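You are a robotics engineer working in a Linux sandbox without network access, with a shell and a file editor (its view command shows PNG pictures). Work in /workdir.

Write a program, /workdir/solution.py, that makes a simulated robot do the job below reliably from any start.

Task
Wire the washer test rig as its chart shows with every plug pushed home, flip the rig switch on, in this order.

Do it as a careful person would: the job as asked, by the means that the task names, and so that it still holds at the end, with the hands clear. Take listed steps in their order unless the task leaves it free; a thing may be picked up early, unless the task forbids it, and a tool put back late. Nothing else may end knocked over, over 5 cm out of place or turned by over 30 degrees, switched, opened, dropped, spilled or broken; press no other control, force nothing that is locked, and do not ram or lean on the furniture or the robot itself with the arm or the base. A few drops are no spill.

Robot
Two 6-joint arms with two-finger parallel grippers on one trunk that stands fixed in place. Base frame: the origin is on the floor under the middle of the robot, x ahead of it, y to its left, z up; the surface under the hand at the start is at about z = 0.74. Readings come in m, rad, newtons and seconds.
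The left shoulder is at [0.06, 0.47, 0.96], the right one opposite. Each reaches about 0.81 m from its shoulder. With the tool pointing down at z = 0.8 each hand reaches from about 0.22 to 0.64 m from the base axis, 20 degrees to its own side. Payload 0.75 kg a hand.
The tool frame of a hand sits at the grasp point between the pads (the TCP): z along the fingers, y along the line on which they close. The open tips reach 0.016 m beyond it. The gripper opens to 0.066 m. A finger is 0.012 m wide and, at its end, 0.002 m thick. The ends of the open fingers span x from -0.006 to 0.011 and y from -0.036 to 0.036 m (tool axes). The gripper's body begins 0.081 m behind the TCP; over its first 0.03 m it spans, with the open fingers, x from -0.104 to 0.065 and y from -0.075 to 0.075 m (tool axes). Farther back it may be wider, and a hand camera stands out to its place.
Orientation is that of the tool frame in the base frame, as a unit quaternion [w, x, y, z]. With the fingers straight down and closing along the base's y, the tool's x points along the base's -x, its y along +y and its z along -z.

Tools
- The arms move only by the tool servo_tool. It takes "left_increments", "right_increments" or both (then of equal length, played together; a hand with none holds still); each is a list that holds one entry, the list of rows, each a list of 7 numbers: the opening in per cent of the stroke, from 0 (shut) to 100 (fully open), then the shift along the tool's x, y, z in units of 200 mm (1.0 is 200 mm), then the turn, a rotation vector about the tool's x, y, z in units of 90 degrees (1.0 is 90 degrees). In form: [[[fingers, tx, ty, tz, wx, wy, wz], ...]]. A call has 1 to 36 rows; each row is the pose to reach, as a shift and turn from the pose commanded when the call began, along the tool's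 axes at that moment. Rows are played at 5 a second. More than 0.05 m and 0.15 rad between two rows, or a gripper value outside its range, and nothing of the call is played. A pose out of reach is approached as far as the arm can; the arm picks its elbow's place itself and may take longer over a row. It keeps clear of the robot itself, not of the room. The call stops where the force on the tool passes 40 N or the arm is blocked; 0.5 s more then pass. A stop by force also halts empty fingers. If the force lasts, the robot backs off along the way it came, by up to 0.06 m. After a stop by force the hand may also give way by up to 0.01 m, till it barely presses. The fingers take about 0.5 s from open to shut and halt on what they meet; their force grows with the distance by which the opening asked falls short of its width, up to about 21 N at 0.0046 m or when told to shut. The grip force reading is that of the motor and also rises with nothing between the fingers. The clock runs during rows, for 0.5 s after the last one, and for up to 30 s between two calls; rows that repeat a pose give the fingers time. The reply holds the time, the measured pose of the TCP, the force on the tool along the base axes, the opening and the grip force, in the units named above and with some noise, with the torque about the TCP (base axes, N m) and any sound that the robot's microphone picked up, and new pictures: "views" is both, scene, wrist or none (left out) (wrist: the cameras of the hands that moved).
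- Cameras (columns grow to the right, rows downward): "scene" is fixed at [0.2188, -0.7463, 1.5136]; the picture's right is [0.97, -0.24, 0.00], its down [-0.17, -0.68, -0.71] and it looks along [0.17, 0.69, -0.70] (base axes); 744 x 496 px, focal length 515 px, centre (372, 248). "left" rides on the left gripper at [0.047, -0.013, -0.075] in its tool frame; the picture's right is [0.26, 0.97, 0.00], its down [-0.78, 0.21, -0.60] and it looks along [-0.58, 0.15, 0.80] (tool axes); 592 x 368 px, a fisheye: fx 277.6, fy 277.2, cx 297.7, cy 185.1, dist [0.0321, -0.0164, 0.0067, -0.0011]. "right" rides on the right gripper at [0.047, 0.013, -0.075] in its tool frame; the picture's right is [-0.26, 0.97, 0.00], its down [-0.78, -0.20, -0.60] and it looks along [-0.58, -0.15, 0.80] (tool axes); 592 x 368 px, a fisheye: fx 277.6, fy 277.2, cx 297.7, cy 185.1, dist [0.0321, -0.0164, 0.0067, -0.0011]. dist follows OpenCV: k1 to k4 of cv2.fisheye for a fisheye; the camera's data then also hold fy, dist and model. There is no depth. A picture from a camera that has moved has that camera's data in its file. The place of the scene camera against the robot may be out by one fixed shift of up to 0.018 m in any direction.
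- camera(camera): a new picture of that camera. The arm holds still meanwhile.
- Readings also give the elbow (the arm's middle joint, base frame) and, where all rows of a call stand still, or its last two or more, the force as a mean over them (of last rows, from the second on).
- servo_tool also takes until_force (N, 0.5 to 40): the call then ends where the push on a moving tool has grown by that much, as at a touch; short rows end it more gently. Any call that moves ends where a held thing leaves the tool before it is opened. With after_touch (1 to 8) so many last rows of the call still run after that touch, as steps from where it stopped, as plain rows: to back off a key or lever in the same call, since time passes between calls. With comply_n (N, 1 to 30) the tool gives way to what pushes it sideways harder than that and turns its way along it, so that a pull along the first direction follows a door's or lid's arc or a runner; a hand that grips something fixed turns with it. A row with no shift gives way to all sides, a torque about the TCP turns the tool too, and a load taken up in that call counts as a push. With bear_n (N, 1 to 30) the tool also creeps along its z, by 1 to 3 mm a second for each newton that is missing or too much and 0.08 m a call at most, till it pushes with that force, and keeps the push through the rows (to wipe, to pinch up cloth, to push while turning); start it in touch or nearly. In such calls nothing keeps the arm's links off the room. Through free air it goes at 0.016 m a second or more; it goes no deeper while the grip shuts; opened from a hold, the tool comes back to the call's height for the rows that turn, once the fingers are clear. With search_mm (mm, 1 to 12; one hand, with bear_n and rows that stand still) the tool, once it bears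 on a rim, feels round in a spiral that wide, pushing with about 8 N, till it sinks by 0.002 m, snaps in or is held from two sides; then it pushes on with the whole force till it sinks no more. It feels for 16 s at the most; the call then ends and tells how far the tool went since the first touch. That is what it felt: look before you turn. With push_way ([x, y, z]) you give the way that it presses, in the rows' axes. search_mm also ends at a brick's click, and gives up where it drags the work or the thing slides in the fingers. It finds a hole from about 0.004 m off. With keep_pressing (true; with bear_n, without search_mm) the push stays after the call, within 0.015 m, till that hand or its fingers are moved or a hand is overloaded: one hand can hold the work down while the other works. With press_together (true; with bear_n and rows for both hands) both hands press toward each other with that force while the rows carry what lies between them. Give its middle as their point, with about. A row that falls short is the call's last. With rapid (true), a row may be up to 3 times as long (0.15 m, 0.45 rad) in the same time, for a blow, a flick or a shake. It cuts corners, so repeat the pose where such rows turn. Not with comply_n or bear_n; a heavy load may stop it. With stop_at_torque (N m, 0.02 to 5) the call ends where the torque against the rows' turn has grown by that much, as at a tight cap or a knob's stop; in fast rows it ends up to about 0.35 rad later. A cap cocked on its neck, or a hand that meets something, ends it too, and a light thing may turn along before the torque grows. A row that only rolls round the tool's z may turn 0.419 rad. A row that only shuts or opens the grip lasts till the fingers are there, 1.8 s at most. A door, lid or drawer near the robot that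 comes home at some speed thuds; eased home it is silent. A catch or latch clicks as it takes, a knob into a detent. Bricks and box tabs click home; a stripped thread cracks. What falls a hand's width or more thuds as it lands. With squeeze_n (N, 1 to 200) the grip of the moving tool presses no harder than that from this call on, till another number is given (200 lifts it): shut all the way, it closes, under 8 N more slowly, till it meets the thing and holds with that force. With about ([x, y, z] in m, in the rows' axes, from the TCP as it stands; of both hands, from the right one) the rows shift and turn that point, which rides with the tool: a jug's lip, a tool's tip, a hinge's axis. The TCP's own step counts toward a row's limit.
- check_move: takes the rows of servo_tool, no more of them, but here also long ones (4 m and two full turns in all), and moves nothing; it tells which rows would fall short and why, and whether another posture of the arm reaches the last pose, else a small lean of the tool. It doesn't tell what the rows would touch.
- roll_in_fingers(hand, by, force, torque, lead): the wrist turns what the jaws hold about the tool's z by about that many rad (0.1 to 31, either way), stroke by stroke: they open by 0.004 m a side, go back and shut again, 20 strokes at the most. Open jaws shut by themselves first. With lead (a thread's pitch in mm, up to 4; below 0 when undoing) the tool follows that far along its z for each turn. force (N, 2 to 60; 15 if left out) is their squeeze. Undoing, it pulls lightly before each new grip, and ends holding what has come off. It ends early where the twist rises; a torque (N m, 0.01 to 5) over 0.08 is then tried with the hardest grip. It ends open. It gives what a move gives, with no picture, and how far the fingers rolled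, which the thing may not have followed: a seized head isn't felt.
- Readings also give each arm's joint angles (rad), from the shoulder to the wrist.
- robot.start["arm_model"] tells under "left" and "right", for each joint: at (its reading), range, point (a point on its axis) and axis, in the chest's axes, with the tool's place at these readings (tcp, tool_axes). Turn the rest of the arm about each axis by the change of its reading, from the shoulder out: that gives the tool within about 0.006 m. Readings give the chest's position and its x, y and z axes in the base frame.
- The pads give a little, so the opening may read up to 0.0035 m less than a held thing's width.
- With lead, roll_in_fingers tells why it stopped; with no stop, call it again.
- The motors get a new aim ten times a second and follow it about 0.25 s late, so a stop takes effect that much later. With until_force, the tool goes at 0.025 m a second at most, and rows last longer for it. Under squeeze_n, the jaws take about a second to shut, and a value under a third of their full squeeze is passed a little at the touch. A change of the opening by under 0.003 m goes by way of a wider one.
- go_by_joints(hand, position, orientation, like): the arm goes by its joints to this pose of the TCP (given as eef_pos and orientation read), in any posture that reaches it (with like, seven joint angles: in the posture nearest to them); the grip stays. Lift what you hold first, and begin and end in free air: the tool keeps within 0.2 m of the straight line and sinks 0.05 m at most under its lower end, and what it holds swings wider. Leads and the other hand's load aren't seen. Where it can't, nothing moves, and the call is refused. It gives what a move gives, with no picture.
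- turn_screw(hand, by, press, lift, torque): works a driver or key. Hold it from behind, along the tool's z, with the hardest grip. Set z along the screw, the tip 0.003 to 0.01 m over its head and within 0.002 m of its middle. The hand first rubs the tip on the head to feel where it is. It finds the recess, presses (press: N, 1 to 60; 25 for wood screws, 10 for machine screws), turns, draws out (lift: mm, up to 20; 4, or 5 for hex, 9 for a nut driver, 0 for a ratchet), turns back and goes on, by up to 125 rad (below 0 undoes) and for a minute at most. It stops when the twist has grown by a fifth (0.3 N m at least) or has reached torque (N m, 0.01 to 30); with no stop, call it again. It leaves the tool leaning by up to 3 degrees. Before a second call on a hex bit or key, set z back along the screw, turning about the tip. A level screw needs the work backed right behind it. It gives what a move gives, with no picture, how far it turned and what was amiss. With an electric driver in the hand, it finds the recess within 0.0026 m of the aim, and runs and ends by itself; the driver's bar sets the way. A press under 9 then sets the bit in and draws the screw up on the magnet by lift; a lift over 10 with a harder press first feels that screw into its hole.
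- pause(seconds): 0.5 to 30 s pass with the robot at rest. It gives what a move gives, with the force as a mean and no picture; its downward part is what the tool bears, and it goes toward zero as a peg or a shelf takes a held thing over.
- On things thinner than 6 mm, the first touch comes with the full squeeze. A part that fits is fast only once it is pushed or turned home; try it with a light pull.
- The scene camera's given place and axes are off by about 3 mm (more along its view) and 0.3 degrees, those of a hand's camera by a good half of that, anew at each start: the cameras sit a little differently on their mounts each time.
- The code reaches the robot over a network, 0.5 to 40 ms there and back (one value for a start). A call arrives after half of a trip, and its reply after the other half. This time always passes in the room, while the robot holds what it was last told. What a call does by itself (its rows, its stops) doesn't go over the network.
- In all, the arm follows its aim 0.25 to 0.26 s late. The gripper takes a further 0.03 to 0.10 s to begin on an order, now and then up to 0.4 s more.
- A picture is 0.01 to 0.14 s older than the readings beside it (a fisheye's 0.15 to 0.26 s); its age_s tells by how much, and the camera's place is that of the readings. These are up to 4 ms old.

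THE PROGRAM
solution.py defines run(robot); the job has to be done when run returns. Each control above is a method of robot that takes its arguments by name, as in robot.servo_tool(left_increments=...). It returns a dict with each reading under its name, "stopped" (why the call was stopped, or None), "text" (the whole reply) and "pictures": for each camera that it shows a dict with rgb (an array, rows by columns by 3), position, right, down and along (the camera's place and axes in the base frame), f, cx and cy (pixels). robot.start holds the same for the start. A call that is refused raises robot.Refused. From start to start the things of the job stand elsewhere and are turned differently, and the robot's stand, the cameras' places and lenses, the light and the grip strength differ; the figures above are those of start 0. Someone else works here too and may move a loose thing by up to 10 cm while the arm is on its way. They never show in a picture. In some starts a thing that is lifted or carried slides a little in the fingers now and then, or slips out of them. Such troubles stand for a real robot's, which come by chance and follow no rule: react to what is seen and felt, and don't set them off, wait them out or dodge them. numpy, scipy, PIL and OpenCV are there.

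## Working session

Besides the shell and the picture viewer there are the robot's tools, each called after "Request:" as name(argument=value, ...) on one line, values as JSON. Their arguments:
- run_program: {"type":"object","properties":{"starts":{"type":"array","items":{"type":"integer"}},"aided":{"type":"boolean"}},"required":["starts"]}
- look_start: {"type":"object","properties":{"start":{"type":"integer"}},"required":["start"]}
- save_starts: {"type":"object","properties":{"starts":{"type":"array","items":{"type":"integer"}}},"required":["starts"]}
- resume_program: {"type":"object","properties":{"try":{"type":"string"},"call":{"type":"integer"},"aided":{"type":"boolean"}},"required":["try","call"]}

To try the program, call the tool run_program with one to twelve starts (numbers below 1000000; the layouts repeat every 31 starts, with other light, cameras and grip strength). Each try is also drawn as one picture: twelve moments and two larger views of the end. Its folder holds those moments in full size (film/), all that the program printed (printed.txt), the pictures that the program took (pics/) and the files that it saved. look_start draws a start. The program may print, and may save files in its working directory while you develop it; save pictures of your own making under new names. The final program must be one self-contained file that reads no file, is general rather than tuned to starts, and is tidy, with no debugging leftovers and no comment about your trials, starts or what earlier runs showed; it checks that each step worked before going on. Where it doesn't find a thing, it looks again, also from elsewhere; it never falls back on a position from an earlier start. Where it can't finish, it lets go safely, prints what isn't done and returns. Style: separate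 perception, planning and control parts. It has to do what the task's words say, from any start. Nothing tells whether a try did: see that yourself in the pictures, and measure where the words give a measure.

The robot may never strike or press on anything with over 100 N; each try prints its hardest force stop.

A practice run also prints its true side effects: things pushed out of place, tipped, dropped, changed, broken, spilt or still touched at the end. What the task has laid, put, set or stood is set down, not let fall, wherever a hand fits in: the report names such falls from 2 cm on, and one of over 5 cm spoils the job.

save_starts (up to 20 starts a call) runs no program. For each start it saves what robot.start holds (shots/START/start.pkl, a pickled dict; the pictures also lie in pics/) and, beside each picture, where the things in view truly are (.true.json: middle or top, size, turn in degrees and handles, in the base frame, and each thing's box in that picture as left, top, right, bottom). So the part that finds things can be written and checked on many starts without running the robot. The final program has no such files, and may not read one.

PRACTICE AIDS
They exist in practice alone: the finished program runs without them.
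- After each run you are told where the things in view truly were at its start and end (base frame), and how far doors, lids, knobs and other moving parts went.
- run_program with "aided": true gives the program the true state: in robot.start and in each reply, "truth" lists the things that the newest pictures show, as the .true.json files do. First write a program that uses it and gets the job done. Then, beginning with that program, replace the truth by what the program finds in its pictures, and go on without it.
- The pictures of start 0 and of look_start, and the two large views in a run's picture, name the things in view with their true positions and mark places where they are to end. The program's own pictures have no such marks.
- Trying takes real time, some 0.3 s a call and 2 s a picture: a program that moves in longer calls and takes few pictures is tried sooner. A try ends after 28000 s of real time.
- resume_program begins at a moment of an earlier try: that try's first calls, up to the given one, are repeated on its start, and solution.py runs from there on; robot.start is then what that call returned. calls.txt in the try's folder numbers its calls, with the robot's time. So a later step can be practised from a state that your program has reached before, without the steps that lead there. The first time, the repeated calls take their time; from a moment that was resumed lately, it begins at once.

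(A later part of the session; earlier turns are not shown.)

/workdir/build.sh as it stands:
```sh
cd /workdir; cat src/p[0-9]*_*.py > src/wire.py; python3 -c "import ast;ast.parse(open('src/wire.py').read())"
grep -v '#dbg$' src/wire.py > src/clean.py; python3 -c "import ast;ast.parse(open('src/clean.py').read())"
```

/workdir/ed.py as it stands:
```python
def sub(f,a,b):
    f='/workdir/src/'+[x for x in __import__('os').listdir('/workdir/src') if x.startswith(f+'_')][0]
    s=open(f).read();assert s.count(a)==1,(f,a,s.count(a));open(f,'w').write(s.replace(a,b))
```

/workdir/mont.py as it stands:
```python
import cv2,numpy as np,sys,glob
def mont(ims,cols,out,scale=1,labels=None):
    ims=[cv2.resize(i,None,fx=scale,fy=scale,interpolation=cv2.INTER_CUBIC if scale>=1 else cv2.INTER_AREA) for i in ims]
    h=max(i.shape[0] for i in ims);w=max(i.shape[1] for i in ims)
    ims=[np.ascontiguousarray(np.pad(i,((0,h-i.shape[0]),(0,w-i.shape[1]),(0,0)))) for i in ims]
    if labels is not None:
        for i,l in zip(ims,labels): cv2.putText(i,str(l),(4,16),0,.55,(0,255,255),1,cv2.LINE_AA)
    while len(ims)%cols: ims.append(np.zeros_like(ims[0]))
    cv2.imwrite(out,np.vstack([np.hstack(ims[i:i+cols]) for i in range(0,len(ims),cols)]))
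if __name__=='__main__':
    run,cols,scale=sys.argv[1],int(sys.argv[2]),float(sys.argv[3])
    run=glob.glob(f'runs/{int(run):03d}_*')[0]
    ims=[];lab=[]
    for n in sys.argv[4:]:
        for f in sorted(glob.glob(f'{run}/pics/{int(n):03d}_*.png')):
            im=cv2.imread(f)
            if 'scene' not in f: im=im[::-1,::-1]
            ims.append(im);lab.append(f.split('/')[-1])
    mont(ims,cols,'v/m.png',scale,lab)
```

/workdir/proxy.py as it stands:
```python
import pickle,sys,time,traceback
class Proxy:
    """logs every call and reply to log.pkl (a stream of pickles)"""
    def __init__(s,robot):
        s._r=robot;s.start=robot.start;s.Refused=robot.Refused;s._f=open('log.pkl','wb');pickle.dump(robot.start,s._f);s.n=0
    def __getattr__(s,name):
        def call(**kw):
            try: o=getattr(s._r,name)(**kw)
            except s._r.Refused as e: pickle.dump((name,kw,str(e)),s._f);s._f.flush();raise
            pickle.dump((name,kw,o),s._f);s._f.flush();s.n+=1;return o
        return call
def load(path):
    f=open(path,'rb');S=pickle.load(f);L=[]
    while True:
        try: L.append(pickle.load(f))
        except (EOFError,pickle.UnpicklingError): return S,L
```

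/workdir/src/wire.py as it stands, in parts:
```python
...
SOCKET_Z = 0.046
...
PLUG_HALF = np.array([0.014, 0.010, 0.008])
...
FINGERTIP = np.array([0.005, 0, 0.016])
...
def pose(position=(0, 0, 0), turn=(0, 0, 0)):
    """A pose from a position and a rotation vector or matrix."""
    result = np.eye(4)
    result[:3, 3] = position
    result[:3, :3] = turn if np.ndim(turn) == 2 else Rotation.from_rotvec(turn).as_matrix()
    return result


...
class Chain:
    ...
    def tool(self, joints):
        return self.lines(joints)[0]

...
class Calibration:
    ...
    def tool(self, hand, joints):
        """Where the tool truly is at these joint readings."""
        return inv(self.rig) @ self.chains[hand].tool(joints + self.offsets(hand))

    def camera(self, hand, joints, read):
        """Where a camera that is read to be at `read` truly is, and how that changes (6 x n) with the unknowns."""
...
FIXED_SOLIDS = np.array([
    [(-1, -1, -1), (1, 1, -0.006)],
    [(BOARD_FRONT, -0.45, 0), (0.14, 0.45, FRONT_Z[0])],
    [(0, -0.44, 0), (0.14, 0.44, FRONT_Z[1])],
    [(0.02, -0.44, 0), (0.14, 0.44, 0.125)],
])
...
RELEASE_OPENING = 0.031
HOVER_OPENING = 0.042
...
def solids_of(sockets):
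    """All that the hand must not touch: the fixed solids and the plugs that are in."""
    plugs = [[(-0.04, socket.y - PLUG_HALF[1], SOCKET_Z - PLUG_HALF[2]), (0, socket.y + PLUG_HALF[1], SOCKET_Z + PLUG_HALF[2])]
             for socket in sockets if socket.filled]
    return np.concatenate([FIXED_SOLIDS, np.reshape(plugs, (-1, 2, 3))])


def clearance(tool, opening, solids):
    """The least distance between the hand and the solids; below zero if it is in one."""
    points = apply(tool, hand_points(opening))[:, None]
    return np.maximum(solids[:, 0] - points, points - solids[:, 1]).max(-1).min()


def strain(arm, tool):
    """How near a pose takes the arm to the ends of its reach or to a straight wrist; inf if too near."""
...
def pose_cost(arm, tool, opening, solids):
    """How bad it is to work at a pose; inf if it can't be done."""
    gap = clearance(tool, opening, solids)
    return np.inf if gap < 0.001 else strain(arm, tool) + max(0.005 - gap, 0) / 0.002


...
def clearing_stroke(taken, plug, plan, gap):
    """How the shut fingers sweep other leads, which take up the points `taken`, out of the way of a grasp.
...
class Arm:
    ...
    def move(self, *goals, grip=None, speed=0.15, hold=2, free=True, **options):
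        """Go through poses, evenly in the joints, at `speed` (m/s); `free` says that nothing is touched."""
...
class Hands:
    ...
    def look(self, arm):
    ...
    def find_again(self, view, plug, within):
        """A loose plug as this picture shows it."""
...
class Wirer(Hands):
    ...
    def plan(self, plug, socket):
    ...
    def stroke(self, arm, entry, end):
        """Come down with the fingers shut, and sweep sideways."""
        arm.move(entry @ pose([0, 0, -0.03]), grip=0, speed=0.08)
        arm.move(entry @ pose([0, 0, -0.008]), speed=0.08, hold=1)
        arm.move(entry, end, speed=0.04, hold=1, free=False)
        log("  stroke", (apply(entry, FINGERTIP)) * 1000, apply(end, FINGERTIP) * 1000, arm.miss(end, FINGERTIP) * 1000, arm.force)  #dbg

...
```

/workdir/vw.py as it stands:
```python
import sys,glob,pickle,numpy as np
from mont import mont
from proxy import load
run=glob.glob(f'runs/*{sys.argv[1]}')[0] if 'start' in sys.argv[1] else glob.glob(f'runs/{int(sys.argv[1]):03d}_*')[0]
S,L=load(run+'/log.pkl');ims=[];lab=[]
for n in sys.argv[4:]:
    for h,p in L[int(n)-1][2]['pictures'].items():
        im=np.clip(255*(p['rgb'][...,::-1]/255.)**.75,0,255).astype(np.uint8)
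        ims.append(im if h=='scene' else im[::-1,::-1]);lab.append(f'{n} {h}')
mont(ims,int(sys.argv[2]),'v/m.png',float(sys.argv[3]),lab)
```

```bash
cd /workdir; cat > e1.py <<'EOF'
from ed import sub
sub('p0','"ORANGE": 25, "YELLOW": 50,','"ORANGE": 27, "YELLOW": 55,')
sub('p2','''        vivid = (saturation > 0.38) & (saturation * value > 9)
''','''        wood = (np.abs(hue - WOOD_HUE) < 4) & (saturation < 0.52)
        vivid = (saturation > 0.38) & (saturation * value > 9) & ~wood
''')
sub('p0','LEAD_LENGTHS = {','WOOD_HUE = 33\nLEAD_LENGTHS = {')
sub('p5','''    points = [np.c_[edge + slope * depth, side * (opening / 2 + thickness * (0.002 + 0.38 * depth)), FINGERTIP[2] - depth]
              for edge, slope in ((-0.002, -0.39), (0.008, 0.27)) for side in (-1, 1) for thickness in (0, 1)]''',
'''    faces = [side * (opening / 2 + outer * (0.002 + 0.38 * depth)) for side in (-1, 1) for outer in (0, 1)]
    points = [np.c_[edge + slope * depth, face, FINGERTIP[2] - depth]
              for edge, slope in ((-0.002, -0.39), (0.003, -0.06), (0.008, 0.27)) for face in faces]''')
sub('p5','''    plugs = [[(-0.04, socket.y - PLUG_HALF[1], SOCKET_Z - PLUG_HALF[2]), (0, socket.y + PLUG_HALF[1], SOCKET_Z + PLUG_HALF[2])]
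             for socket in sockets if socket.filled]''','''    half = np.array([0.02, *PLUG_HALF[1:]])
    plugs = [[-0.02, socket.y, SOCKET_Z] + np.array([-half, half]) for socket in sockets if socket.filled]''')
sub('p5','def clearing_stroke(taken, plug, plan, gap):','def clearing_stroke(taken, plug, plan, gap, solids):')
sub('p5','pose_cost(plan.arm, way, 0, FIXED_SOLIDS) < np.inf for way in stroke','pose_cost(plan.arm, way, 0, solids) < np.inf for way in stroke')
sub('p5','''def way_up(arm):
    """The poses that take the hand straight out of its work to the travelling height."""''','''def way_out(arm):
    """The pose that draws a low hand back along its fingers until they may open; none if it isn't low."""
    rise = OPENING_Z - arm.tool[2, 3]
    ways = [arm.tool @ pose([0, 0, -rise]), pose([0, 0, rise]) @ arm.tool]
    return [way for way in ways if rise > 0.005 and strain(arm, way) < np.inf][:1]


def way_up(arm):
    """The pose that takes the hand straight up to the travelling height; none if it is about there."""''')
sub('p5','TRAVEL_Z = 0.13\n','TRAVEL_Z = 0.13\nOPENING_Z = 0.09\n')
sub('p7','''        self.unparked = [arm]
        way = way_up''','''        self.unparked = [arm]
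        self.back_out(arm)
        way = way_up''')
sub('p7','''    def park(self, arm):
''','''    def back_out(self, arm):
        if way := way_out(arm):
            arm.move(*way, speed=0.08, hold=0)

    def park(self, arm):
        self.back_out(arm)
''')
sub('p7','''        for gap in (0.001, -0.0005, -0.0015, -0.0025):
            if (stroke := clearing_stroke(taken, plug, plan, gap)) is None:
                break
            self.stroke(plan.arm, *stroke[:2])
            plan.arm.move(stroke[2], grip=HOVER_OPENING, speed=0.04, free=False, views="wrist")
            view = self.look(plan.arm)
            plug = self.find_again(view, plug, 0.03)
''','''        solids, place = solids_of(self.sockets), plug.at
        for gap in (0.001, -0.0005, -0.0015, -0.0025):
            if norm(plug.at - place) > 0.005 or not (stroke := clearing_stroke(taken, plug, plan, gap, solids)):
                break
            self.stroke(plan.arm, *stroke[:2])
            opening = HOVER_OPENING if clearance(stroke[2], HOVER_OPENING, solids) > 0.002 else RELEASE_OPENING
            plan.arm.move(stroke[2], grip=opening, speed=0.04, free=False, views="wrist")
            view = self.look(plan.arm)
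            plug = self.find_again(view, plug, 0.03)
''')
EOF
python3 e1.py; sh build.sh; cp src/wire.py solution.py; python3 t5.py 2>&1 | head -8; free -m
```

```text
0 0.54 -0.01 0.65  C:l35/-12(2) E:r25 F:r25 y:r20/-12 o:r15b p:r15b(2) D:r45b/12(5) b:l15b A:l25 B:l25 r:l25 g:l25 2s
1 0.54 -0.00 0.57  C:l35/-12(2) D:l45b(5) B:l25 r:l25 E:r25 F:r25 y:r15b o:r15b/-12(2) p:r15b(2) g:l25 A:l25 b:l15b 2s
2 0.53 0.04 0.46  F:r25 C:l25 D:l35 A:l25 B:l25 r:l25 g:l20 b:l15b(3) E:r30 y:r20 o:r15b p:r15b(2) 2s
3 0.49 -0.06 0.43  C:r25 E:r25 F:r25 y:r25/-12 o:r15b(3) D:r25 p:r15b/12(4) A:l25 B:l25 g:l25 r:l25 b:l15b/12(3) 2s
4 0.54 0.04 1.60  C:l25 E:r35 F:r25 y:r20 o:r25/-12 D:l35 b:l15b A:l25 B:l15b r:l25 g:l25/12 p:r15b(2) 2s
5 0.49 0.05 1.29  A:l25 C:l25 D:l25 B:l25 g:l20 r:l25 b:l15b/-24(5) y:r25 E:r25 F:r25 o:r15b(2) p:r15b/-12(3) 2s
6 0.54 0.05 0.76  D:l30 B:l25 r:l20 b:l20/24(5) A:l25 g:l20/12 C:l25 E:r35 F:r25 y:r25 o:r25/-12 p:r15b(2) 2s
7 0.48 -0.05 1.71  C:r25 E:r25 F:r25 y:r15b/-12(2) o:r15b/-12(4) D:r25 b:l15b/12(2) A:l25 B:l25 r:l25 g:l25 p:r15b/12(4) 2s
               total        used        free      shared  buff/cache   available
Mem:            3984         320        3116          13         769        3663
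Swap:              0           0           0
```

Request:
run_program(starts=[95,102,105,93,94,97,98,100])

```text
start 95: the program ran to its end; ended at 402 s after 211 calls; force stops 0; side effects: none; picture: runs/015_start95/film.png
truly, at the start (base frame, m): blue lead middle [0.286, 0.291, 0.723]; blue plug middle [0.418, 0.099, 0.748], turned -90.0 degrees; blue plug middle [0.406, 0.498, 0.748], turned -84.0 degrees; green lead middle [0.368, 0.272, 0.743]; green plug middle [0.483, 0.139, 0.748], turned -84.0 degrees; green plug middle [0.45, 0.428, 0.748], turned -84.0 degrees; red lead middle [0.395, 0.287, 0.743]; red plug middle [0.473, 0.206, 0.748], turned -84.0 degrees; red plug middle [0.454, 0.384, 0.748], turned -84.0 degrees; yellow lead middle [0.384, -0.216, 0.743]; yellow plug middle [0.428, -0.111, 0.748], turned -75.0 degrees; yellow plug middle [0.474, -0.285, 0.748], turned -75.0 degrees; orange lead middle [0.314, -0.2, 0.743]; orange plug middle [0.395, -0.044, 0.748], turned -83.0 degrees; orange plug middle [0.429, -0.332, 0.748], turned -83.0 degrees; purple lead middle [0.307, -0.189, 0.743]
truly, at the end (base frame, m): blue lead middle [0.375, 0.306, 0.753]; blue plug middle [0.526, 0.161, 0.786], turned -92.0 degrees; blue plug middle [0.525, 0.445, 0.786], turned -90.0 degrees; green lead middle [0.437, 0.186, 0.764]; green plug middle [0.526, 0.345, 0.786], turned -90.0 degrees; red lead middle [0.448, 0.18, 0.773]; red plug middle [0.525, 0.116, 0.786], turned -90.0 degrees; red plug middle [0.526, 0.245, 0.786], turned -89.0 degrees; yellow lead middle [0.445, -0.102, 0.77]; orange lead middle [0.419, -0.132, 0.759]; orange plug middle [0.526, -0.245, 0.786], turned -90.0 degrees; purple lead middle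 [0.403, -0.13, 0.753]; purple plug middle [0.526, -0.345, 0.786], turned -90.0 degrees
truly, parts that move: rig switch turns from 0 (shut) to 50 (open) degrees: -0 at the start, -0 to -0 on the way, -0 at the end
Done: every plug is home and the rig is switched on.

start 102: the program ran to its end; ended at 358 s after 196 calls; force stops 0; side effects: none; picture: runs/015_start102/film.png
truly, at the start (base frame, m): blue lead middle [0.342, 0.135, 0.743]; blue plug middle [0.462, -0.077, 0.748], turned -96.0 degrees; blue plug middle [0.468, 0.323, 0.748], turned -91.0 degrees; green lead middle [0.312, 0.093, 0.743]; green plug middle [0.448, -0.027, 0.748], turned -81.0 degrees; green plug middle [0.376, 0.255, 0.748], turned -77.0 degrees; red lead middle [0.396, 0.134, 0.743]; red plug middle [0.479, 0.057, 0.748], turned -80.0 degrees; red plug middle [0.449, 0.235, 0.748], turned -80.0 degrees; yellow lead middle [0.389, -0.34, 0.743]; yellow plug middle [0.454, -0.248, 0.748], turned -87.0 degrees; yellow plug middle [0.462, -0.427, 0.748], turned -87.0 degrees; orange lead middle [0.315, -0.334, 0.745]; orange plug middle [0.415, -0.194, 0.748], turned -92.0 degrees; orange plug middle [0.415, -0.477, 0.748], turned -90.0 degrees; purple lead middle [0.328, -0.316, 0.743]
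truly, at the end (base frame, m): blue lead middle [0.382, 0.151, 0.754]; blue plug middle [0.525, 0.01, 0.786], turned -89.0 degrees; blue plug middle [0.526, 0.295, 0.786], turned -90.0 degrees; green lead middle [0.435, 0.036, 0.766]; green plug middle [0.526, -0.122, 0.786], turned -90.0 degrees; green plug middle [0.526, 0.195, 0.786], turned -89.0 degrees; red lead middle [0.448, 0.03, 0.772]; red plug middle [0.526, -0.034, 0.786], turned -89.0 degrees; red plug middle [0.525, 0.095, 0.786], turned -90.0 degrees; yellow lead middle [0.445, -0.253, 0.77]; yellow plug middle [0.525, -0.21, 0.786], turned -90.0 degrees; yellow plug middle [0.526, -0.295, 0.786], turned -90.0 degrees; orange lead middle [0.418, -0.28, 0.76]; orange plug middle [0.526, -0.166, 0.786], turned -90.0 degrees; orange plug middle [0.525, -0.395, 0.786], turned -90.0 degrees; purple lead middle [0.399, -0.287, 0.754]
Done: every plug is home and the rig is switched on.

start 105: the program ran to its end; ended at 401 s after 221 calls; force stops 0; side effects: none; picture: runs/015_start105/film.png
truly, at the start (base frame, m): blue lead middle [0.256, 0.301, 0.712]; blue plug middle [0.371, 0.1, 0.749], turned -94.0 degrees; blue plug middle [0.38, 0.498, 0.748], turned -88.0 degrees; green lead middle [0.379, 0.337, 0.743]; green plug middle [0.476, 0.192, 0.748], turned -89.0 degrees; green plug middle [0.47, 0.482, 0.748], turned -91.0 degrees; red lead middle [0.358, 0.328, 0.745]; red plug middle [0.401, 0.225, 0.748], turned -103.0 degrees; red plug middle [0.449, 0.393, 0.748], turned -107.0 degrees; yellow lead middle [0.398, -0.123, 0.743]; yellow plug middle [0.466, -0.032, 0.748], turned -90.0 degrees; yellow plug middle [0.468, -0.212, 0.748], turned -90.0 degrees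; orange lead middle [0.336, -0.123, 0.743]; orange plug middle [0.424, 0.029, 0.748], turned -87.0 degrees; orange plug middle [0.443, -0.261, 0.748], turned -86.0 degrees; purple lead middle [0.327, -0.119, 0.743]
truly, at the end (base frame, m): blue lead middle [0.378, 0.353, 0.753]; blue plug middle [0.526, 0.211, 0.786], turned -92.0 degrees; blue plug middle [0.525, 0.495, 0.786], turned -90.0 degrees; green lead middle [0.437, 0.236, 0.763]; green plug middle [0.526, 0.078, 0.786], turned -90.0 degrees; green plug middle [0.526, 0.395, 0.786], turned -90.0 degrees; red lead middle [0.45, 0.231, 0.769]; red plug middle [0.526, 0.166, 0.786], turned -90.0 degrees; red plug middle [0.526, 0.295, 0.786], turned -90.0 degrees; yellow lead middle [0.445, -0.052, 0.769]; yellow plug middle [0.526, -0.01, 0.786], turned -90.0 degrees; yellow plug middle [0.526, -0.095, 0.786], turned -90.0 degrees; orange lead middle [0.418, -0.079, 0.759]; orange plug middle [0.526, 0.034, 0.786], turned -90.0 degrees; orange plug middle [0.526, -0.195, 0.786], turned -90.0 degrees; purple lead middle [0.401, -0.081, 0.753]
Setback: the RED plug isn't where it was.
Done: every plug is home and the rig is switched on.

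start 93: the program ran to its end; ended at 394 s after 220 calls; force stops 1, the hardest at 40 N; side effects: none; picture: runs/015_start93/film.png
truly, at the start (base frame, m): blue lead middle [0.305, 0.26, 0.743]; blue plug middle [0.398, 0.042, 0.748], turned -100.0 degrees; blue plug middle [0.464, 0.437, 0.748], turned -100.0 degrees; green lead middle [0.333, 0.226, 0.743]; green plug middle [0.456, 0.101, 0.748], turned -80.0 degrees; green plug middle [0.404, 0.387, 0.748], turned -80.0 degrees; red lead middle [0.362, 0.227, 0.743]; red plug middle [0.452, 0.158, 0.748], turned -75.0 degrees; red plug middle [0.405, 0.331, 0.748], turned -75.0 degrees; yellow lead middle [0.379, -0.247, 0.744]; yellow plug middle [0.452, -0.163, 0.748], turned -94.0 degrees; yellow plug middle [0.447, -0.335, 0.748], turned -90.0 degrees; orange lead middle [0.379, -0.245, 0.744]; orange plug middle [0.472, -0.099, 0.748], turned -88.0 degrees; orange plug middle [0.481, -0.389, 0.748], turned -91.0 degrees; purple lead middle [0.299, -0.266, 0.742]
truly, at the end (base frame, m): blue lead middle [0.377, 0.253, 0.755]; blue plug middle [0.525, 0.11, 0.786], turned -90.0 degrees; blue plug middle [0.526, 0.395, 0.786], turned -90.0 degrees; green lead middle [0.488, 0.142, 0.781]; green plug middle [0.526, -0.022, 0.786], turned -90.0 degrees; green plug middle [0.526, 0.295, 0.786], turned -90.0 degrees; red lead middle [0.448, 0.128, 0.774]; red plug middle [0.525, 0.064, 0.786], turned -86.0 degrees; red plug middle [0.526, 0.195, 0.786], turned -90.0 degrees; yellow lead middle [0.447, -0.149, 0.765]; yellow plug middle [0.526, -0.11, 0.786], turned -90.0 degrees; yellow plug middle [0.526, -0.195, 0.785], turned -90.0 degrees; orange lead middle [0.427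, -0.197, 0.76]; orange plug middle [0.526, -0.066, 0.786], turned -90.0 degrees; purple lead middle [0.4, -0.188, 0.754]; purple plug middle [0.526, 0.022, 0.786], turned -90.0 degrees
Done: every plug is home and the rig is switched on.

start 94: the program ran to its end; ended at 381 s after 205 calls; force stops 0; side effects: none; picture: runs/015_start94/film.png
truly, at the start (base frame, m): blue lead middle [0.309, 0.279, 0.743]; blue plug middle [0.388, 0.056, 0.748], turned -103.0 degrees; blue plug middle [0.478, 0.445, 0.748], turned -103.0 degrees; green lead middle [0.358, 0.26, 0.743]; green plug middle [0.445, 0.108, 0.748], turned -95.0 degrees; green plug middle [0.468, 0.397, 0.748], turned -95.0 degrees; red lead middle [0.376, 0.264, 0.743]; red plug middle [0.442, 0.172, 0.748], turned -92.0 degrees; red plug middle [0.449, 0.352, 0.748], turned -92.0 degrees; yellow lead middle [0.38, -0.257, 0.743]; yellow plug middle [0.43, -0.156, 0.748], turned -79.0 degrees; yellow plug middle [0.465, -0.333, 0.748], turned -79.0 degrees; orange lead middle [0.312, -0.258, 0.743]; orange plug middle [0.401, -0.106, 0.748], turned -86.0 degrees; orange plug middle [0.42, -0.396, 0.748], turned -86.0 degrees; purple lead middle [0.309, -0.274, 0.743]
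truly, at the end (base frame, m): blue lead middle [0.378, 0.259, 0.755]; blue plug middle [0.526, 0.11, 0.786], turned -90.0 degrees; blue plug middle [0.526, 0.395, 0.786], turned -90.0 degrees; green lead middle [0.439, 0.137, 0.763]; green plug middle [0.526, -0.022, 0.786], turned -90.0 degrees; green plug middle [0.526, 0.295, 0.786], turned -90.0 degrees; red lead middle [0.449, 0.131, 0.77]; red plug middle [0.525, 0.066, 0.786], turned -90.0 degrees; red plug middle [0.526, 0.195, 0.786], turned -90.0 degrees; yellow lead middle [0.446, -0.153, 0.769]; yellow plug middle [0.526, -0.11, 0.786], turned -90.0 degrees; yellow plug middle [0.526, -0.195, 0.786], turned -90.0 degrees; orange lead middle [0.418, -0.179, 0.759]; orange plug middle [0.526, -0.066, 0.786], turned -90.0 degrees; orange plug middle [0.526, -0.295, 0.786], turned -90.0 degrees; purple lead middle [0.401, -0.183, 0.753]
Done: every plug is home and the rig is switched on.

start 97: the program ran to its end; ended at 398 s after 215 calls; force stops 0; side effects: none; picture: runs/015_start97/film.png
truly, at the start (base frame, m): blue lead middle [0.332, 0.278, 0.743]; blue plug middle [0.456, 0.076, 0.748], turned -91.0 degrees; blue plug middle [0.462, 0.476, 0.748], turned -91.0 degrees; green lead middle [0.275, 0.288, 0.739]; green plug middle [0.351, 0.133, 0.748], turned -99.0 degrees; green plug middle [0.397, 0.416, 0.748], turned -97.0 degrees; red lead middle [0.374, 0.338, 0.743]; red plug middle [0.41, 0.241, 0.748], turned -111.0 degrees; red plug middle [0.475, 0.408, 0.748], turned -111.0 degrees; yellow lead middle [0.412, -0.194, 0.743]; yellow plug middle [0.484, -0.106, 0.748], turned -92.0 degrees; yellow plug middle [0.479, -0.286, 0.748], turned -92.0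 degrees; orange lead middle [0.36, -0.173, 0.743]; orange plug middle [0.481, -0.045, 0.748], turned -99.0 degrees; orange plug middle [0.434, -0.332, 0.748], turned -99.0 degrees; purple lead middle [0.339, -0.203, 0.743]
truly, at the end (base frame, m): blue lead middle [0.379, 0.294, 0.754]; blue plug middle [0.526, 0.16, 0.786], turned -90.0 degrees; blue plug middle [0.525, 0.445, 0.786], turned -90.0 degrees; green lead middle [0.433, 0.184, 0.768]; green plug middle [0.526, 0.028, 0.786], turned -90.0 degrees; green plug middle [0.525, 0.345, 0.786], turned -90.0 degrees; red lead middle [0.452, 0.164, 0.77]; red plug middle [0.526, 0.116, 0.786], turned -90.0 degrees; red plug middle [0.526, 0.245, 0.786], turned -90.0 degrees; yellow lead middle [0.445, -0.102, 0.77]; yellow plug middle [0.526, -0.059, 0.786], turned -90.0 degrees; yellow plug middle [0.525, -0.145, 0.786], turned -90.0 degrees; orange lead middle [0.418, -0.128, 0.76]; orange plug middle [0.526, -0.015, 0.786], turned -90.0 degrees; orange plug middle [0.526, -0.244, 0.786], turned -90.0 degrees; purple lead middle [0.4, -0.138, 0.755]
Setback: the GREEN plug didn't go into INLET VALVE.
Done: every plug is home and the rig is switched on.

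start 98: the program ran to its end; ended at 478 s after 271 calls; force stops 0; side effects: none; picture: runs/015_start98/film.png
truly, at the start (base frame, m): blue lead middle [0.249, 0.285, 0.743]; blue plug middle [0.382, 0.088, 0.748], turned -89.0 degrees; blue plug middle [0.372, 0.488, 0.748], turned -89.0 degrees; green lead middle [0.325, 0.269, 0.743]; green plug middle [0.428, 0.127, 0.748], turned -88.0 degrees; green plug middle [0.42, 0.417, 0.748], turned -88.0 degrees; red lead middle [0.282, 0.297, 0.744]; red plug middle [0.36, 0.214, 0.748], turned -84.0 degrees; red plug middle [0.342, 0.393, 0.748], turned -84.0 degrees; yellow lead middle [0.261, -0.097, 0.745]; yellow plug middle [0.329, -0.007, 0.748], turned -90.0 degrees; yellow plug middle [0.331, -0.187, 0.748], turned -90.0 degrees; orange lead middle [0.294, -0.212, 0.743]; orange plug middle [0.37, -0.055, 0.748], turned -81.0 degrees; orange plug middle [0.414, -0.341, 0.748], turned -84.0 degrees; purple lead middle [0.215, -0.17, 0.715]
truly, at the end (base frame, m): blue lead middle [0.329, 0.305, 0.754]; blue plug middle [0.476, 0.16, 0.786], turned -90.0 degrees; blue plug middle [0.476, 0.445, 0.787], turned -90.0 degrees; green lead middle [0.386, 0.188, 0.766]; green plug middle [0.476, 0.028, 0.786], turned -90.0 degrees; green plug middle [0.476, 0.345, 0.786], turned -90.0 degrees; red lead middle [0.399, 0.181, 0.773]; red plug middle [0.476, 0.116, 0.786], turned -90.0 degrees; red plug middle [0.476, 0.245, 0.786], turned -90.0 degrees; yellow lead middle [0.395, -0.106, 0.771]; yellow plug middle [0.475, -0.06, 0.787], turned -90.0 degrees; yellow plug middle [0.476, -0.145, 0.786], turned -89.0 degrees; orange lead middle [0.368, -0.129, 0.76]; orange plug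 middle [0.476, -0.016, 0.786], turned -90.0 degrees; orange plug middle [0.475, -0.245, 0.786], turned -90.0 degrees; purple lead middle [0.348, -0.134, 0.755]
Setback: the YELLOW plug isn't where it was.
Done: every plug is home and the rig is switched on.

start 100: the program ran to its end; ended at 378 s after 210 calls; force stops 0; side effects: none; picture: runs/015_start100/film.png
truly, at the start (base frame, m): blue lead middle [0.269, 0.186, 0.743]; blue plug middle [0.387, -0.02, 0.748], turned -93.0 degrees; blue plug middle [0.407, 0.379, 0.748], turned -93.0 degrees; green lead middle [0.283, 0.177, 0.743]; green plug middle [0.4, 0.046, 0.748], turned -82.0 degrees; green plug middle [0.361, 0.334, 0.748], turned -82.0 degrees; red lead middle [0.342, 0.19, 0.743]; red plug middle [0.399, 0.092, 0.748], turned -97.0 degrees; red plug middle [0.423, 0.271, 0.748], turned -97.0 degrees; yellow lead middle [0.325, -0.284, 0.743]; yellow plug middle [0.391, -0.192, 0.748], turned -88.0 degrees; yellow plug middle [0.397, -0.372, 0.748], turned -88.0 degrees; orange lead middle [0.279, -0.276, 0.743]; orange plug middle [0.382, -0.132, 0.748], turned -94.0 degrees; orange plug middle [0.367, -0.426, 0.748], turned -92.0 degrees; purple lead middle [0.236, -0.306, 0.728]
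truly, at the end (base frame, m): blue lead middle [0.328, 0.195, 0.754]; blue plug middle [0.476, 0.06, 0.786], turned -90.0 degrees; blue plug middle [0.475, 0.345, 0.786], turned -90.0 degrees; green lead middle [0.385, 0.086, 0.765]; green plug middle [0.476, -0.072, 0.786], turned -90.0 degrees; green plug middle [0.476, 0.245, 0.785], turned -89.0 degrees; red lead middle [0.399, 0.081, 0.772]; red plug middle [0.476, 0.016, 0.786], turned -90.0 degrees; red plug middle [0.476, 0.145, 0.786], turned -90.0 degrees; yellow lead middle [0.399, -0.202, 0.764]; yellow plug middle [0.476, -0.16, 0.786], turned -90.0 degrees; yellow plug middle [0.476, -0.245, 0.786], turned -90.0 degrees; orange lead middle [0.393, -0.185, 0.766]; orange plug middle [0.476, -0.345, 0.786], turned -90.0 degrees; orange plug middle [0.477, -0.116, 0.786], turned -90.0 degrees; purple lead middle [0.35, -0.236, 0.754]
Done: every plug is home and the rig is switched on.
```

```bash
cd /workdir; python3 summ.py 15; for d in runs/015*; do echo $d; grep -E 'switch|flip|click' $d/log.txt | cut -c1-110; done; ls runs/015_start95 runs/015_start95/film
```

```text
== runs/015_start100  209  375  639 
  94 BLUE A | stroke [-107.8   30.4   19. ] [-114.8   23.1   19. ] [ 0.8 -0.6  0.8] [-4.7 12.8  1.8]
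 152 PURPLE C | seen [-145.1  -37.5    7.2] 11.7 fit 0.767 up 0.999 marks 11
 187 PURPLE MOTOR | held 0.836 [  0.1  -0.4   3.6  17.  -10.4  -7.6] marks 2
  max push 30 near 29 snaps 12
== runs/015_start102  195  355  602 
  96 BLUE A | seated A 0.981 [-2.9  0.3  0.8  3.7  0.1 -3.3]
 114 GREEN D | stroke [-96.7  71.4  18.8] [-102.4   79.6   18.8] [-0.3  0.6  0.1] [-5.4 -9.8  1.5]
 173 GREEN INLET VALVE | held 0.668 [  -0.     0.1   -0.6   -8.1 -120.1   -4.4] marks 2
 183 GREEN INLET VALVE | inspect A 0.867 [ -1.9   0.    0.5   9.7 -21.7  16.9]
  max push 33 near 26 snaps 12
== runs/015_start105  220  396  700 
  37 BLUE A | stroke [-174.6    0.5   20.5] [-175.1   -9.5   20.5] [ 0.8  1.4 -1.9] [-3.7  7.9  2.1]
  40 BLUE A | down [2.7 1.4 0.2] [-3.9  6.3  3.5]
 131 GREEN D | stroke [-68.6  92.   18.9] [-71.2 101.7  18.9] [ 2.4 -1.4  0.1] [ 6.6 -6.9 -5.8]
 134 GREEN D | down [ 1.6 -1.3  2.6] [-6.7  4.2  3.9]
 144 RED B | TROUBLE the RED plug isn't where it was
 146 BLUE DRAIN PUMP | plan left 5.3 15 0.004 -24 [-14. 395.  46.]
 151 BLUE DRAIN PUMP | held 0.884 [ 6.7  0.6 -0.  -1.7  1.4 28.6] marks 4
 165 RED B | stroke [-116.5   36.6   19.7] [-117.    26.6   19.7] [-1.  -0.5  1.2] [-4.1  5.9  3.1]
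  max push 31 near 33 snaps 12
== runs/015_start93  219  390  741 
  28 GREEN D | seated D 0.945 [ -2.5  -0.6   0.7 -18.8  -1.8  -3.1]
  49 BLUE A | stroke [-147.1   43.2   18.9] [-139.    49.2   18.9] [ 1.2 -0.2  1.4] [ 2.8 -3.9 -3. ]
  76 RED B | push [10.8 -0.7 -0.4] [-27.5  13.1   5. ] True False
  77 RED B | STOPPED stopped in row 3 (left hand): the force on the tool passed its limit at 40 N (the readings are from after the stop); the c
  77 RED B | push [10.8 -0.9 -0.5] [ 0.4 -1.2  6.7] False False
  85 RED DOOR LOCK | stroke [-117.4  288.2   18.8] [-127.4  287.9   18.8] [ 2.2 -0.  -0.3] [ 6.2 -6.  -5.5]
 129 PURPLE C | seated C 0.920 [-2.  -0.7  0.6 -1.7 -7.3 -0.9]
 206 PURPLE MOTOR | inspect B 0.927 [-2.1 -1.9  1.1 22.7  8.3 71. ]
  max push 34 near 30 snaps 11
== runs/015_start94  204  377  633 
  33 PURPLE C | seated C 0.952 [ -1.9  -0.8   0.6 -20.9  12.1   9.8]
  34 GREEN D | plan left 5.7 45 0.004 0 [-14. -22.  46.]
  max push 30 near 30 snaps 12
== runs/015_start95  210  397  676 
   4  | chart 0 0 0.000
 112 GREEN D | stroke [-62.9  88.3  19.1] [-64.7  98.1  19.1] [ 0.5 -1.4  0.4] [ 6.2 -8.1 -4.6]
 168 BLUE DRAIN PUMP | plan left 5.0 15 0.004 24 [-14. 395.  46.]
 173 BLUE DRAIN PUMP | held 0.813 [   2.8    0.1    3.2   -4.6 -101.4  -16.6] marks 2
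 197 PURPLE MOTOR | inspect D 0.930 [ -2.   -0.3   1.   -9.2   2.3 -13.2]
 197 PURPLE MOTOR | inspect C 0.822 [ -1.9  -0.8   1.2 -15.8  12.9   1.2]
  max push 34 near 26 snaps 12
== runs/015_start97  214  393  698 
  89 PURPLE C | down [ 2.4 -2.1  0.4] [-0.4 -0.4  1.1]
 105 GREEN INLET VALVE | held 0.817 [   0.9    0.3   -2.    -2.1 -205.5   -3.7] marks 2
 110 GREEN INLET VALVE | TROUBLE the GREEN plug didn't go into INLET VALVE
 201 GREEN INLET VALVE | inspect F 0.916 [-2.3  0.5  1.2  9.5 -3.   8.4]
  max push 33 near 30 snaps 12
== runs/015_start98  270  473  823 
  49 BLUE A | stroke [-100.9   37.8   19. ] [-121.9   33.1   19. ] [ 1.1 -0.1  2.1] [ 5.2 -7.7 -4.8]
  52 BLUE A | down [-1.7  0.2 -2.9] [-4.5  5.8  4.3]
  68 RED B | held 0.817 [ -0.7  -0.1   0.2 -12.1 111.7   3.9] marks 9
 104 BLUE DRAIN PUMP | plan left 5.3 15 0.004 -24 [-14. 395.  46.]
 109 BLUE DRAIN PUMP | held 0.805 [  7.4   0.3   0.9  12.5   8.3 -18. ] marks 5
 126 ORANGE E | feed [ 0.9  1.3 -1.6] [-19.9 -21.    6.8]
 127 ORANGE E | feed [ 1.2  1.5 -1.6] [-22.2 -20.8   8.3]
 132 ORANGE E | feed [ 0.6  1.6 -2.3] [-20.8 -20.3   6. ]
 133 ORANGE E | feed [ 0.9  1.9 -2.1] [-25.6 -23.6   8.4]
 136 ORANGE E | feed [-1.6  3.  -0.9] [-23.4 -21.9   6.7]
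 137 ORANGE E | feed [-1.4  3.2 -1.8] [-25.6 -24.    8.4]
 152 YELLOW F | stroke [-159.5  -44.8   19.5] [-160.2  -34.9   19.5] [-0.3  1.4 -0.1] [-2.9 -8.2  2. ]
 156 YELLOW F | stroke [-159.1  -44.6   18.1] [-149.2  -42.9   18.1] [ 0.4  1.1 -0.1] [-4.1 -9.   2.7]
 160 YELLOW F | stroke [-158.9  -44.3   17.4] [-149.   -43.1   17.4] [-1.4  0.2 -0.1] [-3.7 -7.6  2.7]
 161 YELLOW F | TROUBLE the YELLOW plug isn't where it was
 183 PURPLE C | stroke [-181.4   14.1   19.7] [-176.7    5.4   19.7] [ 1.1 -4.7  1.3] [-4.2  8.4  2.7]
 186 PURPLE C | down [-1.4 -2.5  5.2] [-3.5  1.7  9.7]
 199 YELLOW F | seen [-149.5   -8.3    9.2] 48.3 fit 0.637 up -0.009 marks 9
 203 YELLOW F | stroke [-151.1  -11.3   18.9] [-159.4   -5.7   18.9] [ 0.6 -1.1 -0.8] [-3.1 -8.2  2.6]
 208 YELLOW F | held 0.786 [ 10.7  -0.6   4.8   1.9 146.6  -5.6] marks 6
 210 YELLOW F | feed [ 0.3  3.1 -2.6] [-15.  -13.1   5.7]
 211 YELLOW F | feed [ 0.6  3.6 -4.9] [-19.2 -14.5   6.7]
 216 YELLOW F | feed [-0.1  3.4 -3.3] [-18.  -16.1   5.4]
 217 YELLOW F | feed [ 0.1  3.8 -5. ] [-20.1 -15.4   5.5]
 226 YELLOW F | feed [ 0.2  3.4 -2.6] [-18.5 -14.9   5.3]
 227 YELLOW F | feed [ 0.6  3.3 -4.5] [-21.4 -14.6   6.7]
  max push 29 near 39 snaps 12
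runs/015_start100
 203  367  630    switch 0.027607363 326
 206  371  634    flip [ 21.9 -58.2  96.2] [-11.8 -10.3   0. ]
 207  372  635 TEXT heard: click
 207  372  635    flip [ 29.4 -59.8  97.5] [ -9.6 -10.1   0.8]
 209  375  639    switch 0.9968454 317
runs/015_start102
 189  347  593    switch 0.029498525 339
 192  352  597    flip [ 24.7 -59.6  97.5] [-11.4  -7.1   1.6]
 193  352  598 TEXT heard: click
 193  352  598    flip [ 29.6 -59.8  97.2] [-7.6 -6.2  0.2]
 195  355  602    switch 0.9968944 322
runs/015_start105
 214  389  691    switch 0.1124031 258
 217  393  695    flip [ 24.1 -60.7  99.7] [-12.   13.1   3. ]
 218  394  696 TEXT heard: click
 218  394  696    flip [ 29.1 -60.3  97.1] [-6.5  8.3  1.2]
 220  396  700    switch 1.0 256
runs/015_start93
 210  378  728    switch 0.051903114 289
 215  385  735    flip [ 21.6 -58.2  97. ] [-13.2 -12.5   1.2]
 216  386  736    flip [ 25.3 -57.9  97.8] [-15.1 -12.    0.3]
 217  387  737 TEXT heard: click
 217  387  737    flip [ 31.3 -59.4  98.4] [-11.4 -10.9   0. ]
 219  390  741    switch 0.9903226 310
runs/015_start94
 198  369  625    switch 0.047457628 295
 201  373  628    flip [ 21.9 -58.6  96.9] [-14.2 -12.1   1. ]
 202  374  629 TEXT heard: click
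 202  374  629    flip [ 29.3 -60.2  97.7] [-13.3 -12.1   0.1]
 204  377  633    switch 0.9966997 303
runs/015_start95
 203  388  665    switch 0.11160714 224
 206  392  670    flip [ 23.1 -58.1  99. ] [-14.2 -17.3   2.2]
 207  394  671    flip [ 29.  -58.  101.6] [-14.4 -17.    3. ]
 208  394  672 TEXT heard: click
 208  394  672    flip [ 33.3 -59.4  96.7] [-13.6 -16.6   1.4]
 210  397  676    switch 0.9919028 247
runs/015_start97
 205  381  685    switch 0.0781893 243
 210  388  691    flip [ 23.7 -58.8  99.7] [-15.4 -17.1   3.1]
 211  389  692    flip [ 27.8 -58.  102.2] [-14.7 -17.3   3.2]
 212  390  694 TEXT heard: click
 212  390  694    flip [ 32.3 -59.8  98.7] [-10.8 -12.    1.3]
 214  393  698    switch 1.0 249
runs/015_start98
 263  464  815    switch 0.05818182 275
 266  468  818    flip [ 23.2 -58.8  99.5] [-12.4 -14.8   2.5]
 267  469  819    flip [ 28.4 -58.3 101.9] [-7.6 -9.2  4. ]
 268  470  820 TEXT heard: click
 268  470  820    flip [ 33.  -60.7  96.8] [-6.6 -8.1  1.8]
 270  473  823    switch 0.9963235 272
runs/015_start95:
calls.txt
crops.jpg
film
film.png
log.pkl
log.txt
pics
printed.txt
solution.py

runs/015_start95/film:
00_0s.png
01_27s.png
02_45s.png
03_75s.png
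04_100s.png
05_121s.png
06_154s.png
07_184s.png
08_230s.png
09_284s.png
10_333s.png
11_402s.png
```

View /workdir/runs/015_start95/film.png

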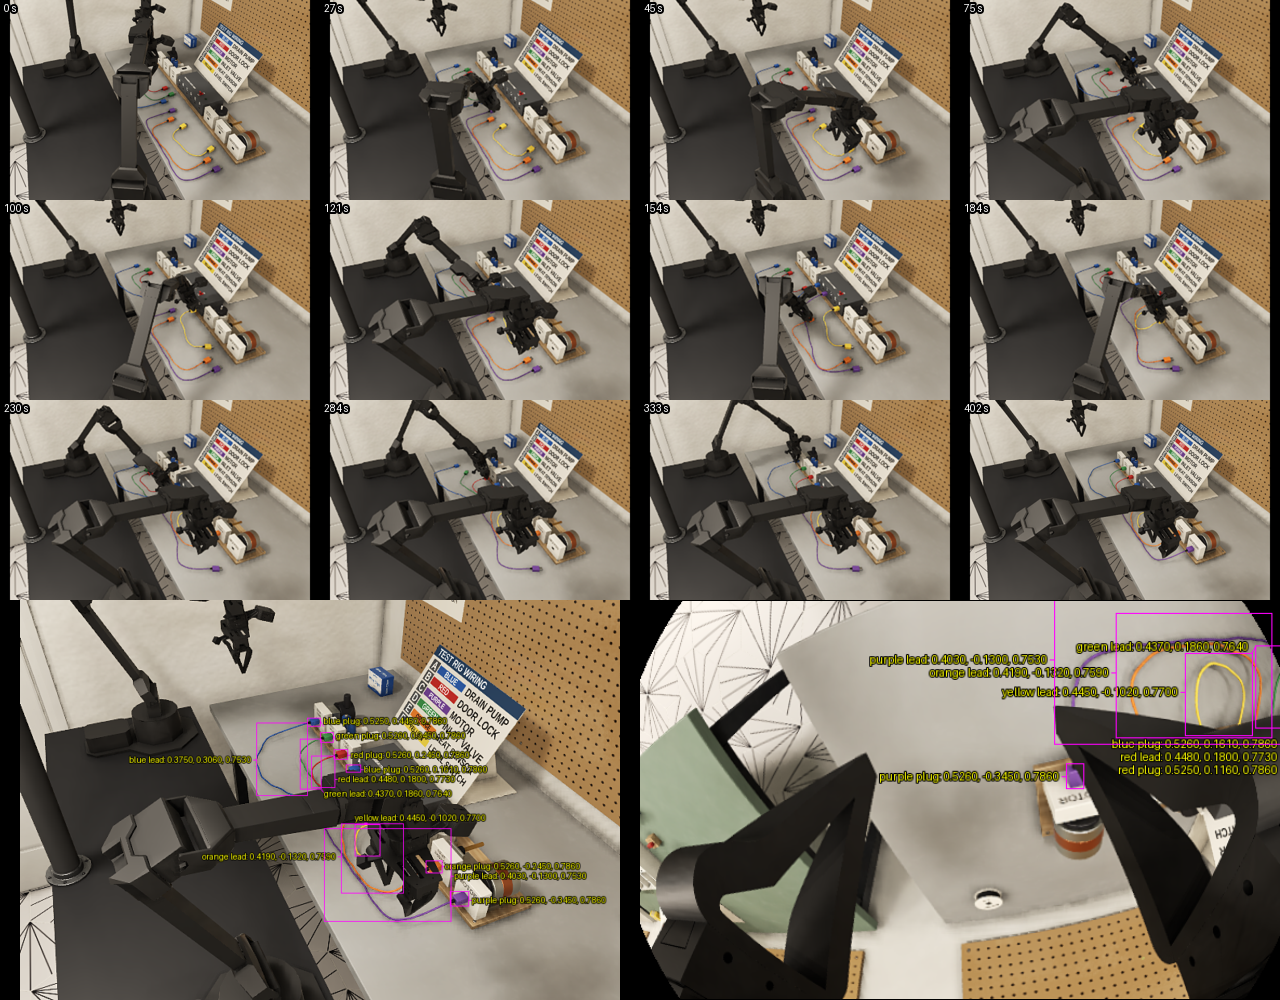

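```bash
cd /workdir; python3 vw.py 015_start95 2 1.2 203 210; tail -12 runs/015_start95/calls.txt | cut -c1-150; ls runs/015_start95/pics | tail -6
```

```text
200 379.2 s servo_tool
201 381.4 s servo_tool
202 383.5 s servo_tool
203 388.5 s servo_tool
204 389.9 s servo_tool
205 391.0 s servo_tool
206 392.3 s servo_tool
207 393.5 s servo_tool
208 394.4 s servo_tool
209 396.3 s servo_tool
210 397.4 s servo_tool
211 402.0 s servo_tool
239_left.json
239_left.png
241_right.json
241_right.png
249_right.json
249_right.png
```

View /workdir/v/m.png

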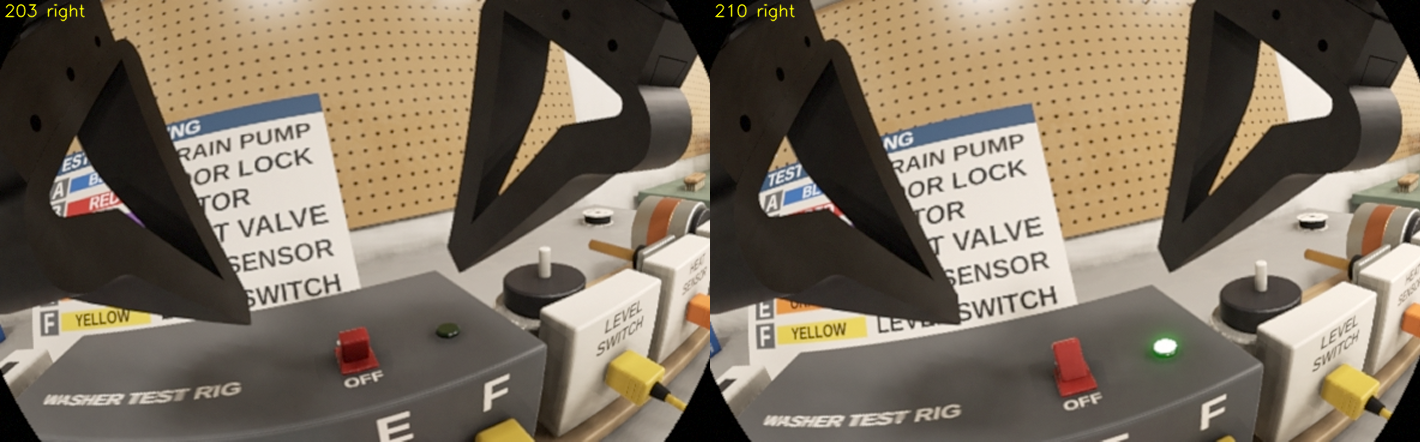

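```bash
cd /workdir; cat > solution.py <<'EOF'
def run(robot):
    robot.go_by_joints(hand="right", position=[0.271, -0.1036, 1.0821], orientation=[0, 0, 1, 0])
    robot.camera(camera="scene")
EOF
```

```text
(no output)
```

Request:
resume_program(try="015_start95", call=211)

```text
start 95: the program ran to its end; ended at 404 s after 2 calls; force stops 0; side effects: none; picture: runs/016_start95/film.png
truly, at the start (base frame, m): blue lead middle [0.286, 0.291, 0.723]; blue plug middle [0.418, 0.099, 0.748], turned -90.0 degrees; blue plug middle [0.406, 0.498, 0.748], turned -84.0 degrees; green lead middle [0.368, 0.272, 0.743]; green plug middle [0.483, 0.139, 0.748], turned -84.0 degrees; green plug middle [0.45, 0.428, 0.748], turned -84.0 degrees; red lead middle [0.395, 0.287, 0.743]; red plug middle [0.473, 0.206, 0.748], turned -84.0 degrees; red plug middle [0.454, 0.384, 0.748], turned -84.0 degrees; yellow lead middle [0.384, -0.216, 0.743]; yellow plug middle [0.428, -0.111, 0.748], turned -75.0 degrees; yellow plug middle [0.474, -0.285, 0.748], turned -75.0 degrees; orange lead middle [0.314, -0.2, 0.743]; orange plug middle [0.395, -0.044, 0.748], turned -83.0 degrees; orange plug middle [0.429, -0.332, 0.748], turned -83.0 degrees; purple lead middle [0.307, -0.189, 0.743]
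truly, at the end (base frame, m): blue lead middle [0.375, 0.306, 0.753]; blue plug middle [0.526, 0.161, 0.786], turned -92.0 degrees; blue plug middle [0.525, 0.445, 0.786], turned -90.0 degrees; green lead middle [0.437, 0.186, 0.764]; green plug middle [0.526, 0.028, 0.786], turned -90.0 degrees; green plug middle [0.526, 0.345, 0.786], turned -90.0 degrees; red lead middle [0.448, 0.18, 0.773]; red plug middle [0.525, 0.116, 0.786], turned -90.0 degrees; red plug middle [0.526, 0.245, 0.786], turned -89.0 degrees; yellow lead middle [0.445, -0.102, 0.77]; yellow plug middle [0.525, -0.06, 0.786], turned -91.0 degrees; yellow plug middle [0.526, -0.145, 0.786], turned -90.0 degrees; orange lead middle [0.419, -0.132, 0.759]; orange plug middle [0.526, -0.016, 0.786], turned -90.0 degrees; orange plug middle [0.526, -0.245, 0.786], turned -90.0 degrees; purple lead middle [0.403, -0.13, 0.753]
```

```bash
cd /workdir; cp src/wire.py solution.py; ls runs/016_start95 runs/016_start95/pics runs/016_start95/film; python3 -c "
import cv2,glob
f=sorted(glob.glob('runs/016_start95/pics/*scene.png'))[-1];print(f)
im=cv2.imread(f);cv2.imwrite('v/m.png',cv2.resize(im[130:400,330:650],None,fx=3.5,fy=3.5,interpolation=cv2.INTER_CUBIC))"
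```

```text
runs/016_start95:
calls.txt
film
film.png
pics
printed.txt
solution.py

runs/016_start95/film:
00_0s.png
01_27s.png
02_45s.png
03_75s.png
04_100s.png
05_128s.png
06_154s.png
07_194s.png
08_243s.png
09_299s.png
10_353s.png
11_404s.png

runs/016_start95/pics:
253_scene.json
253_scene.png
runs/016_start95/pics/253_scene.png
```

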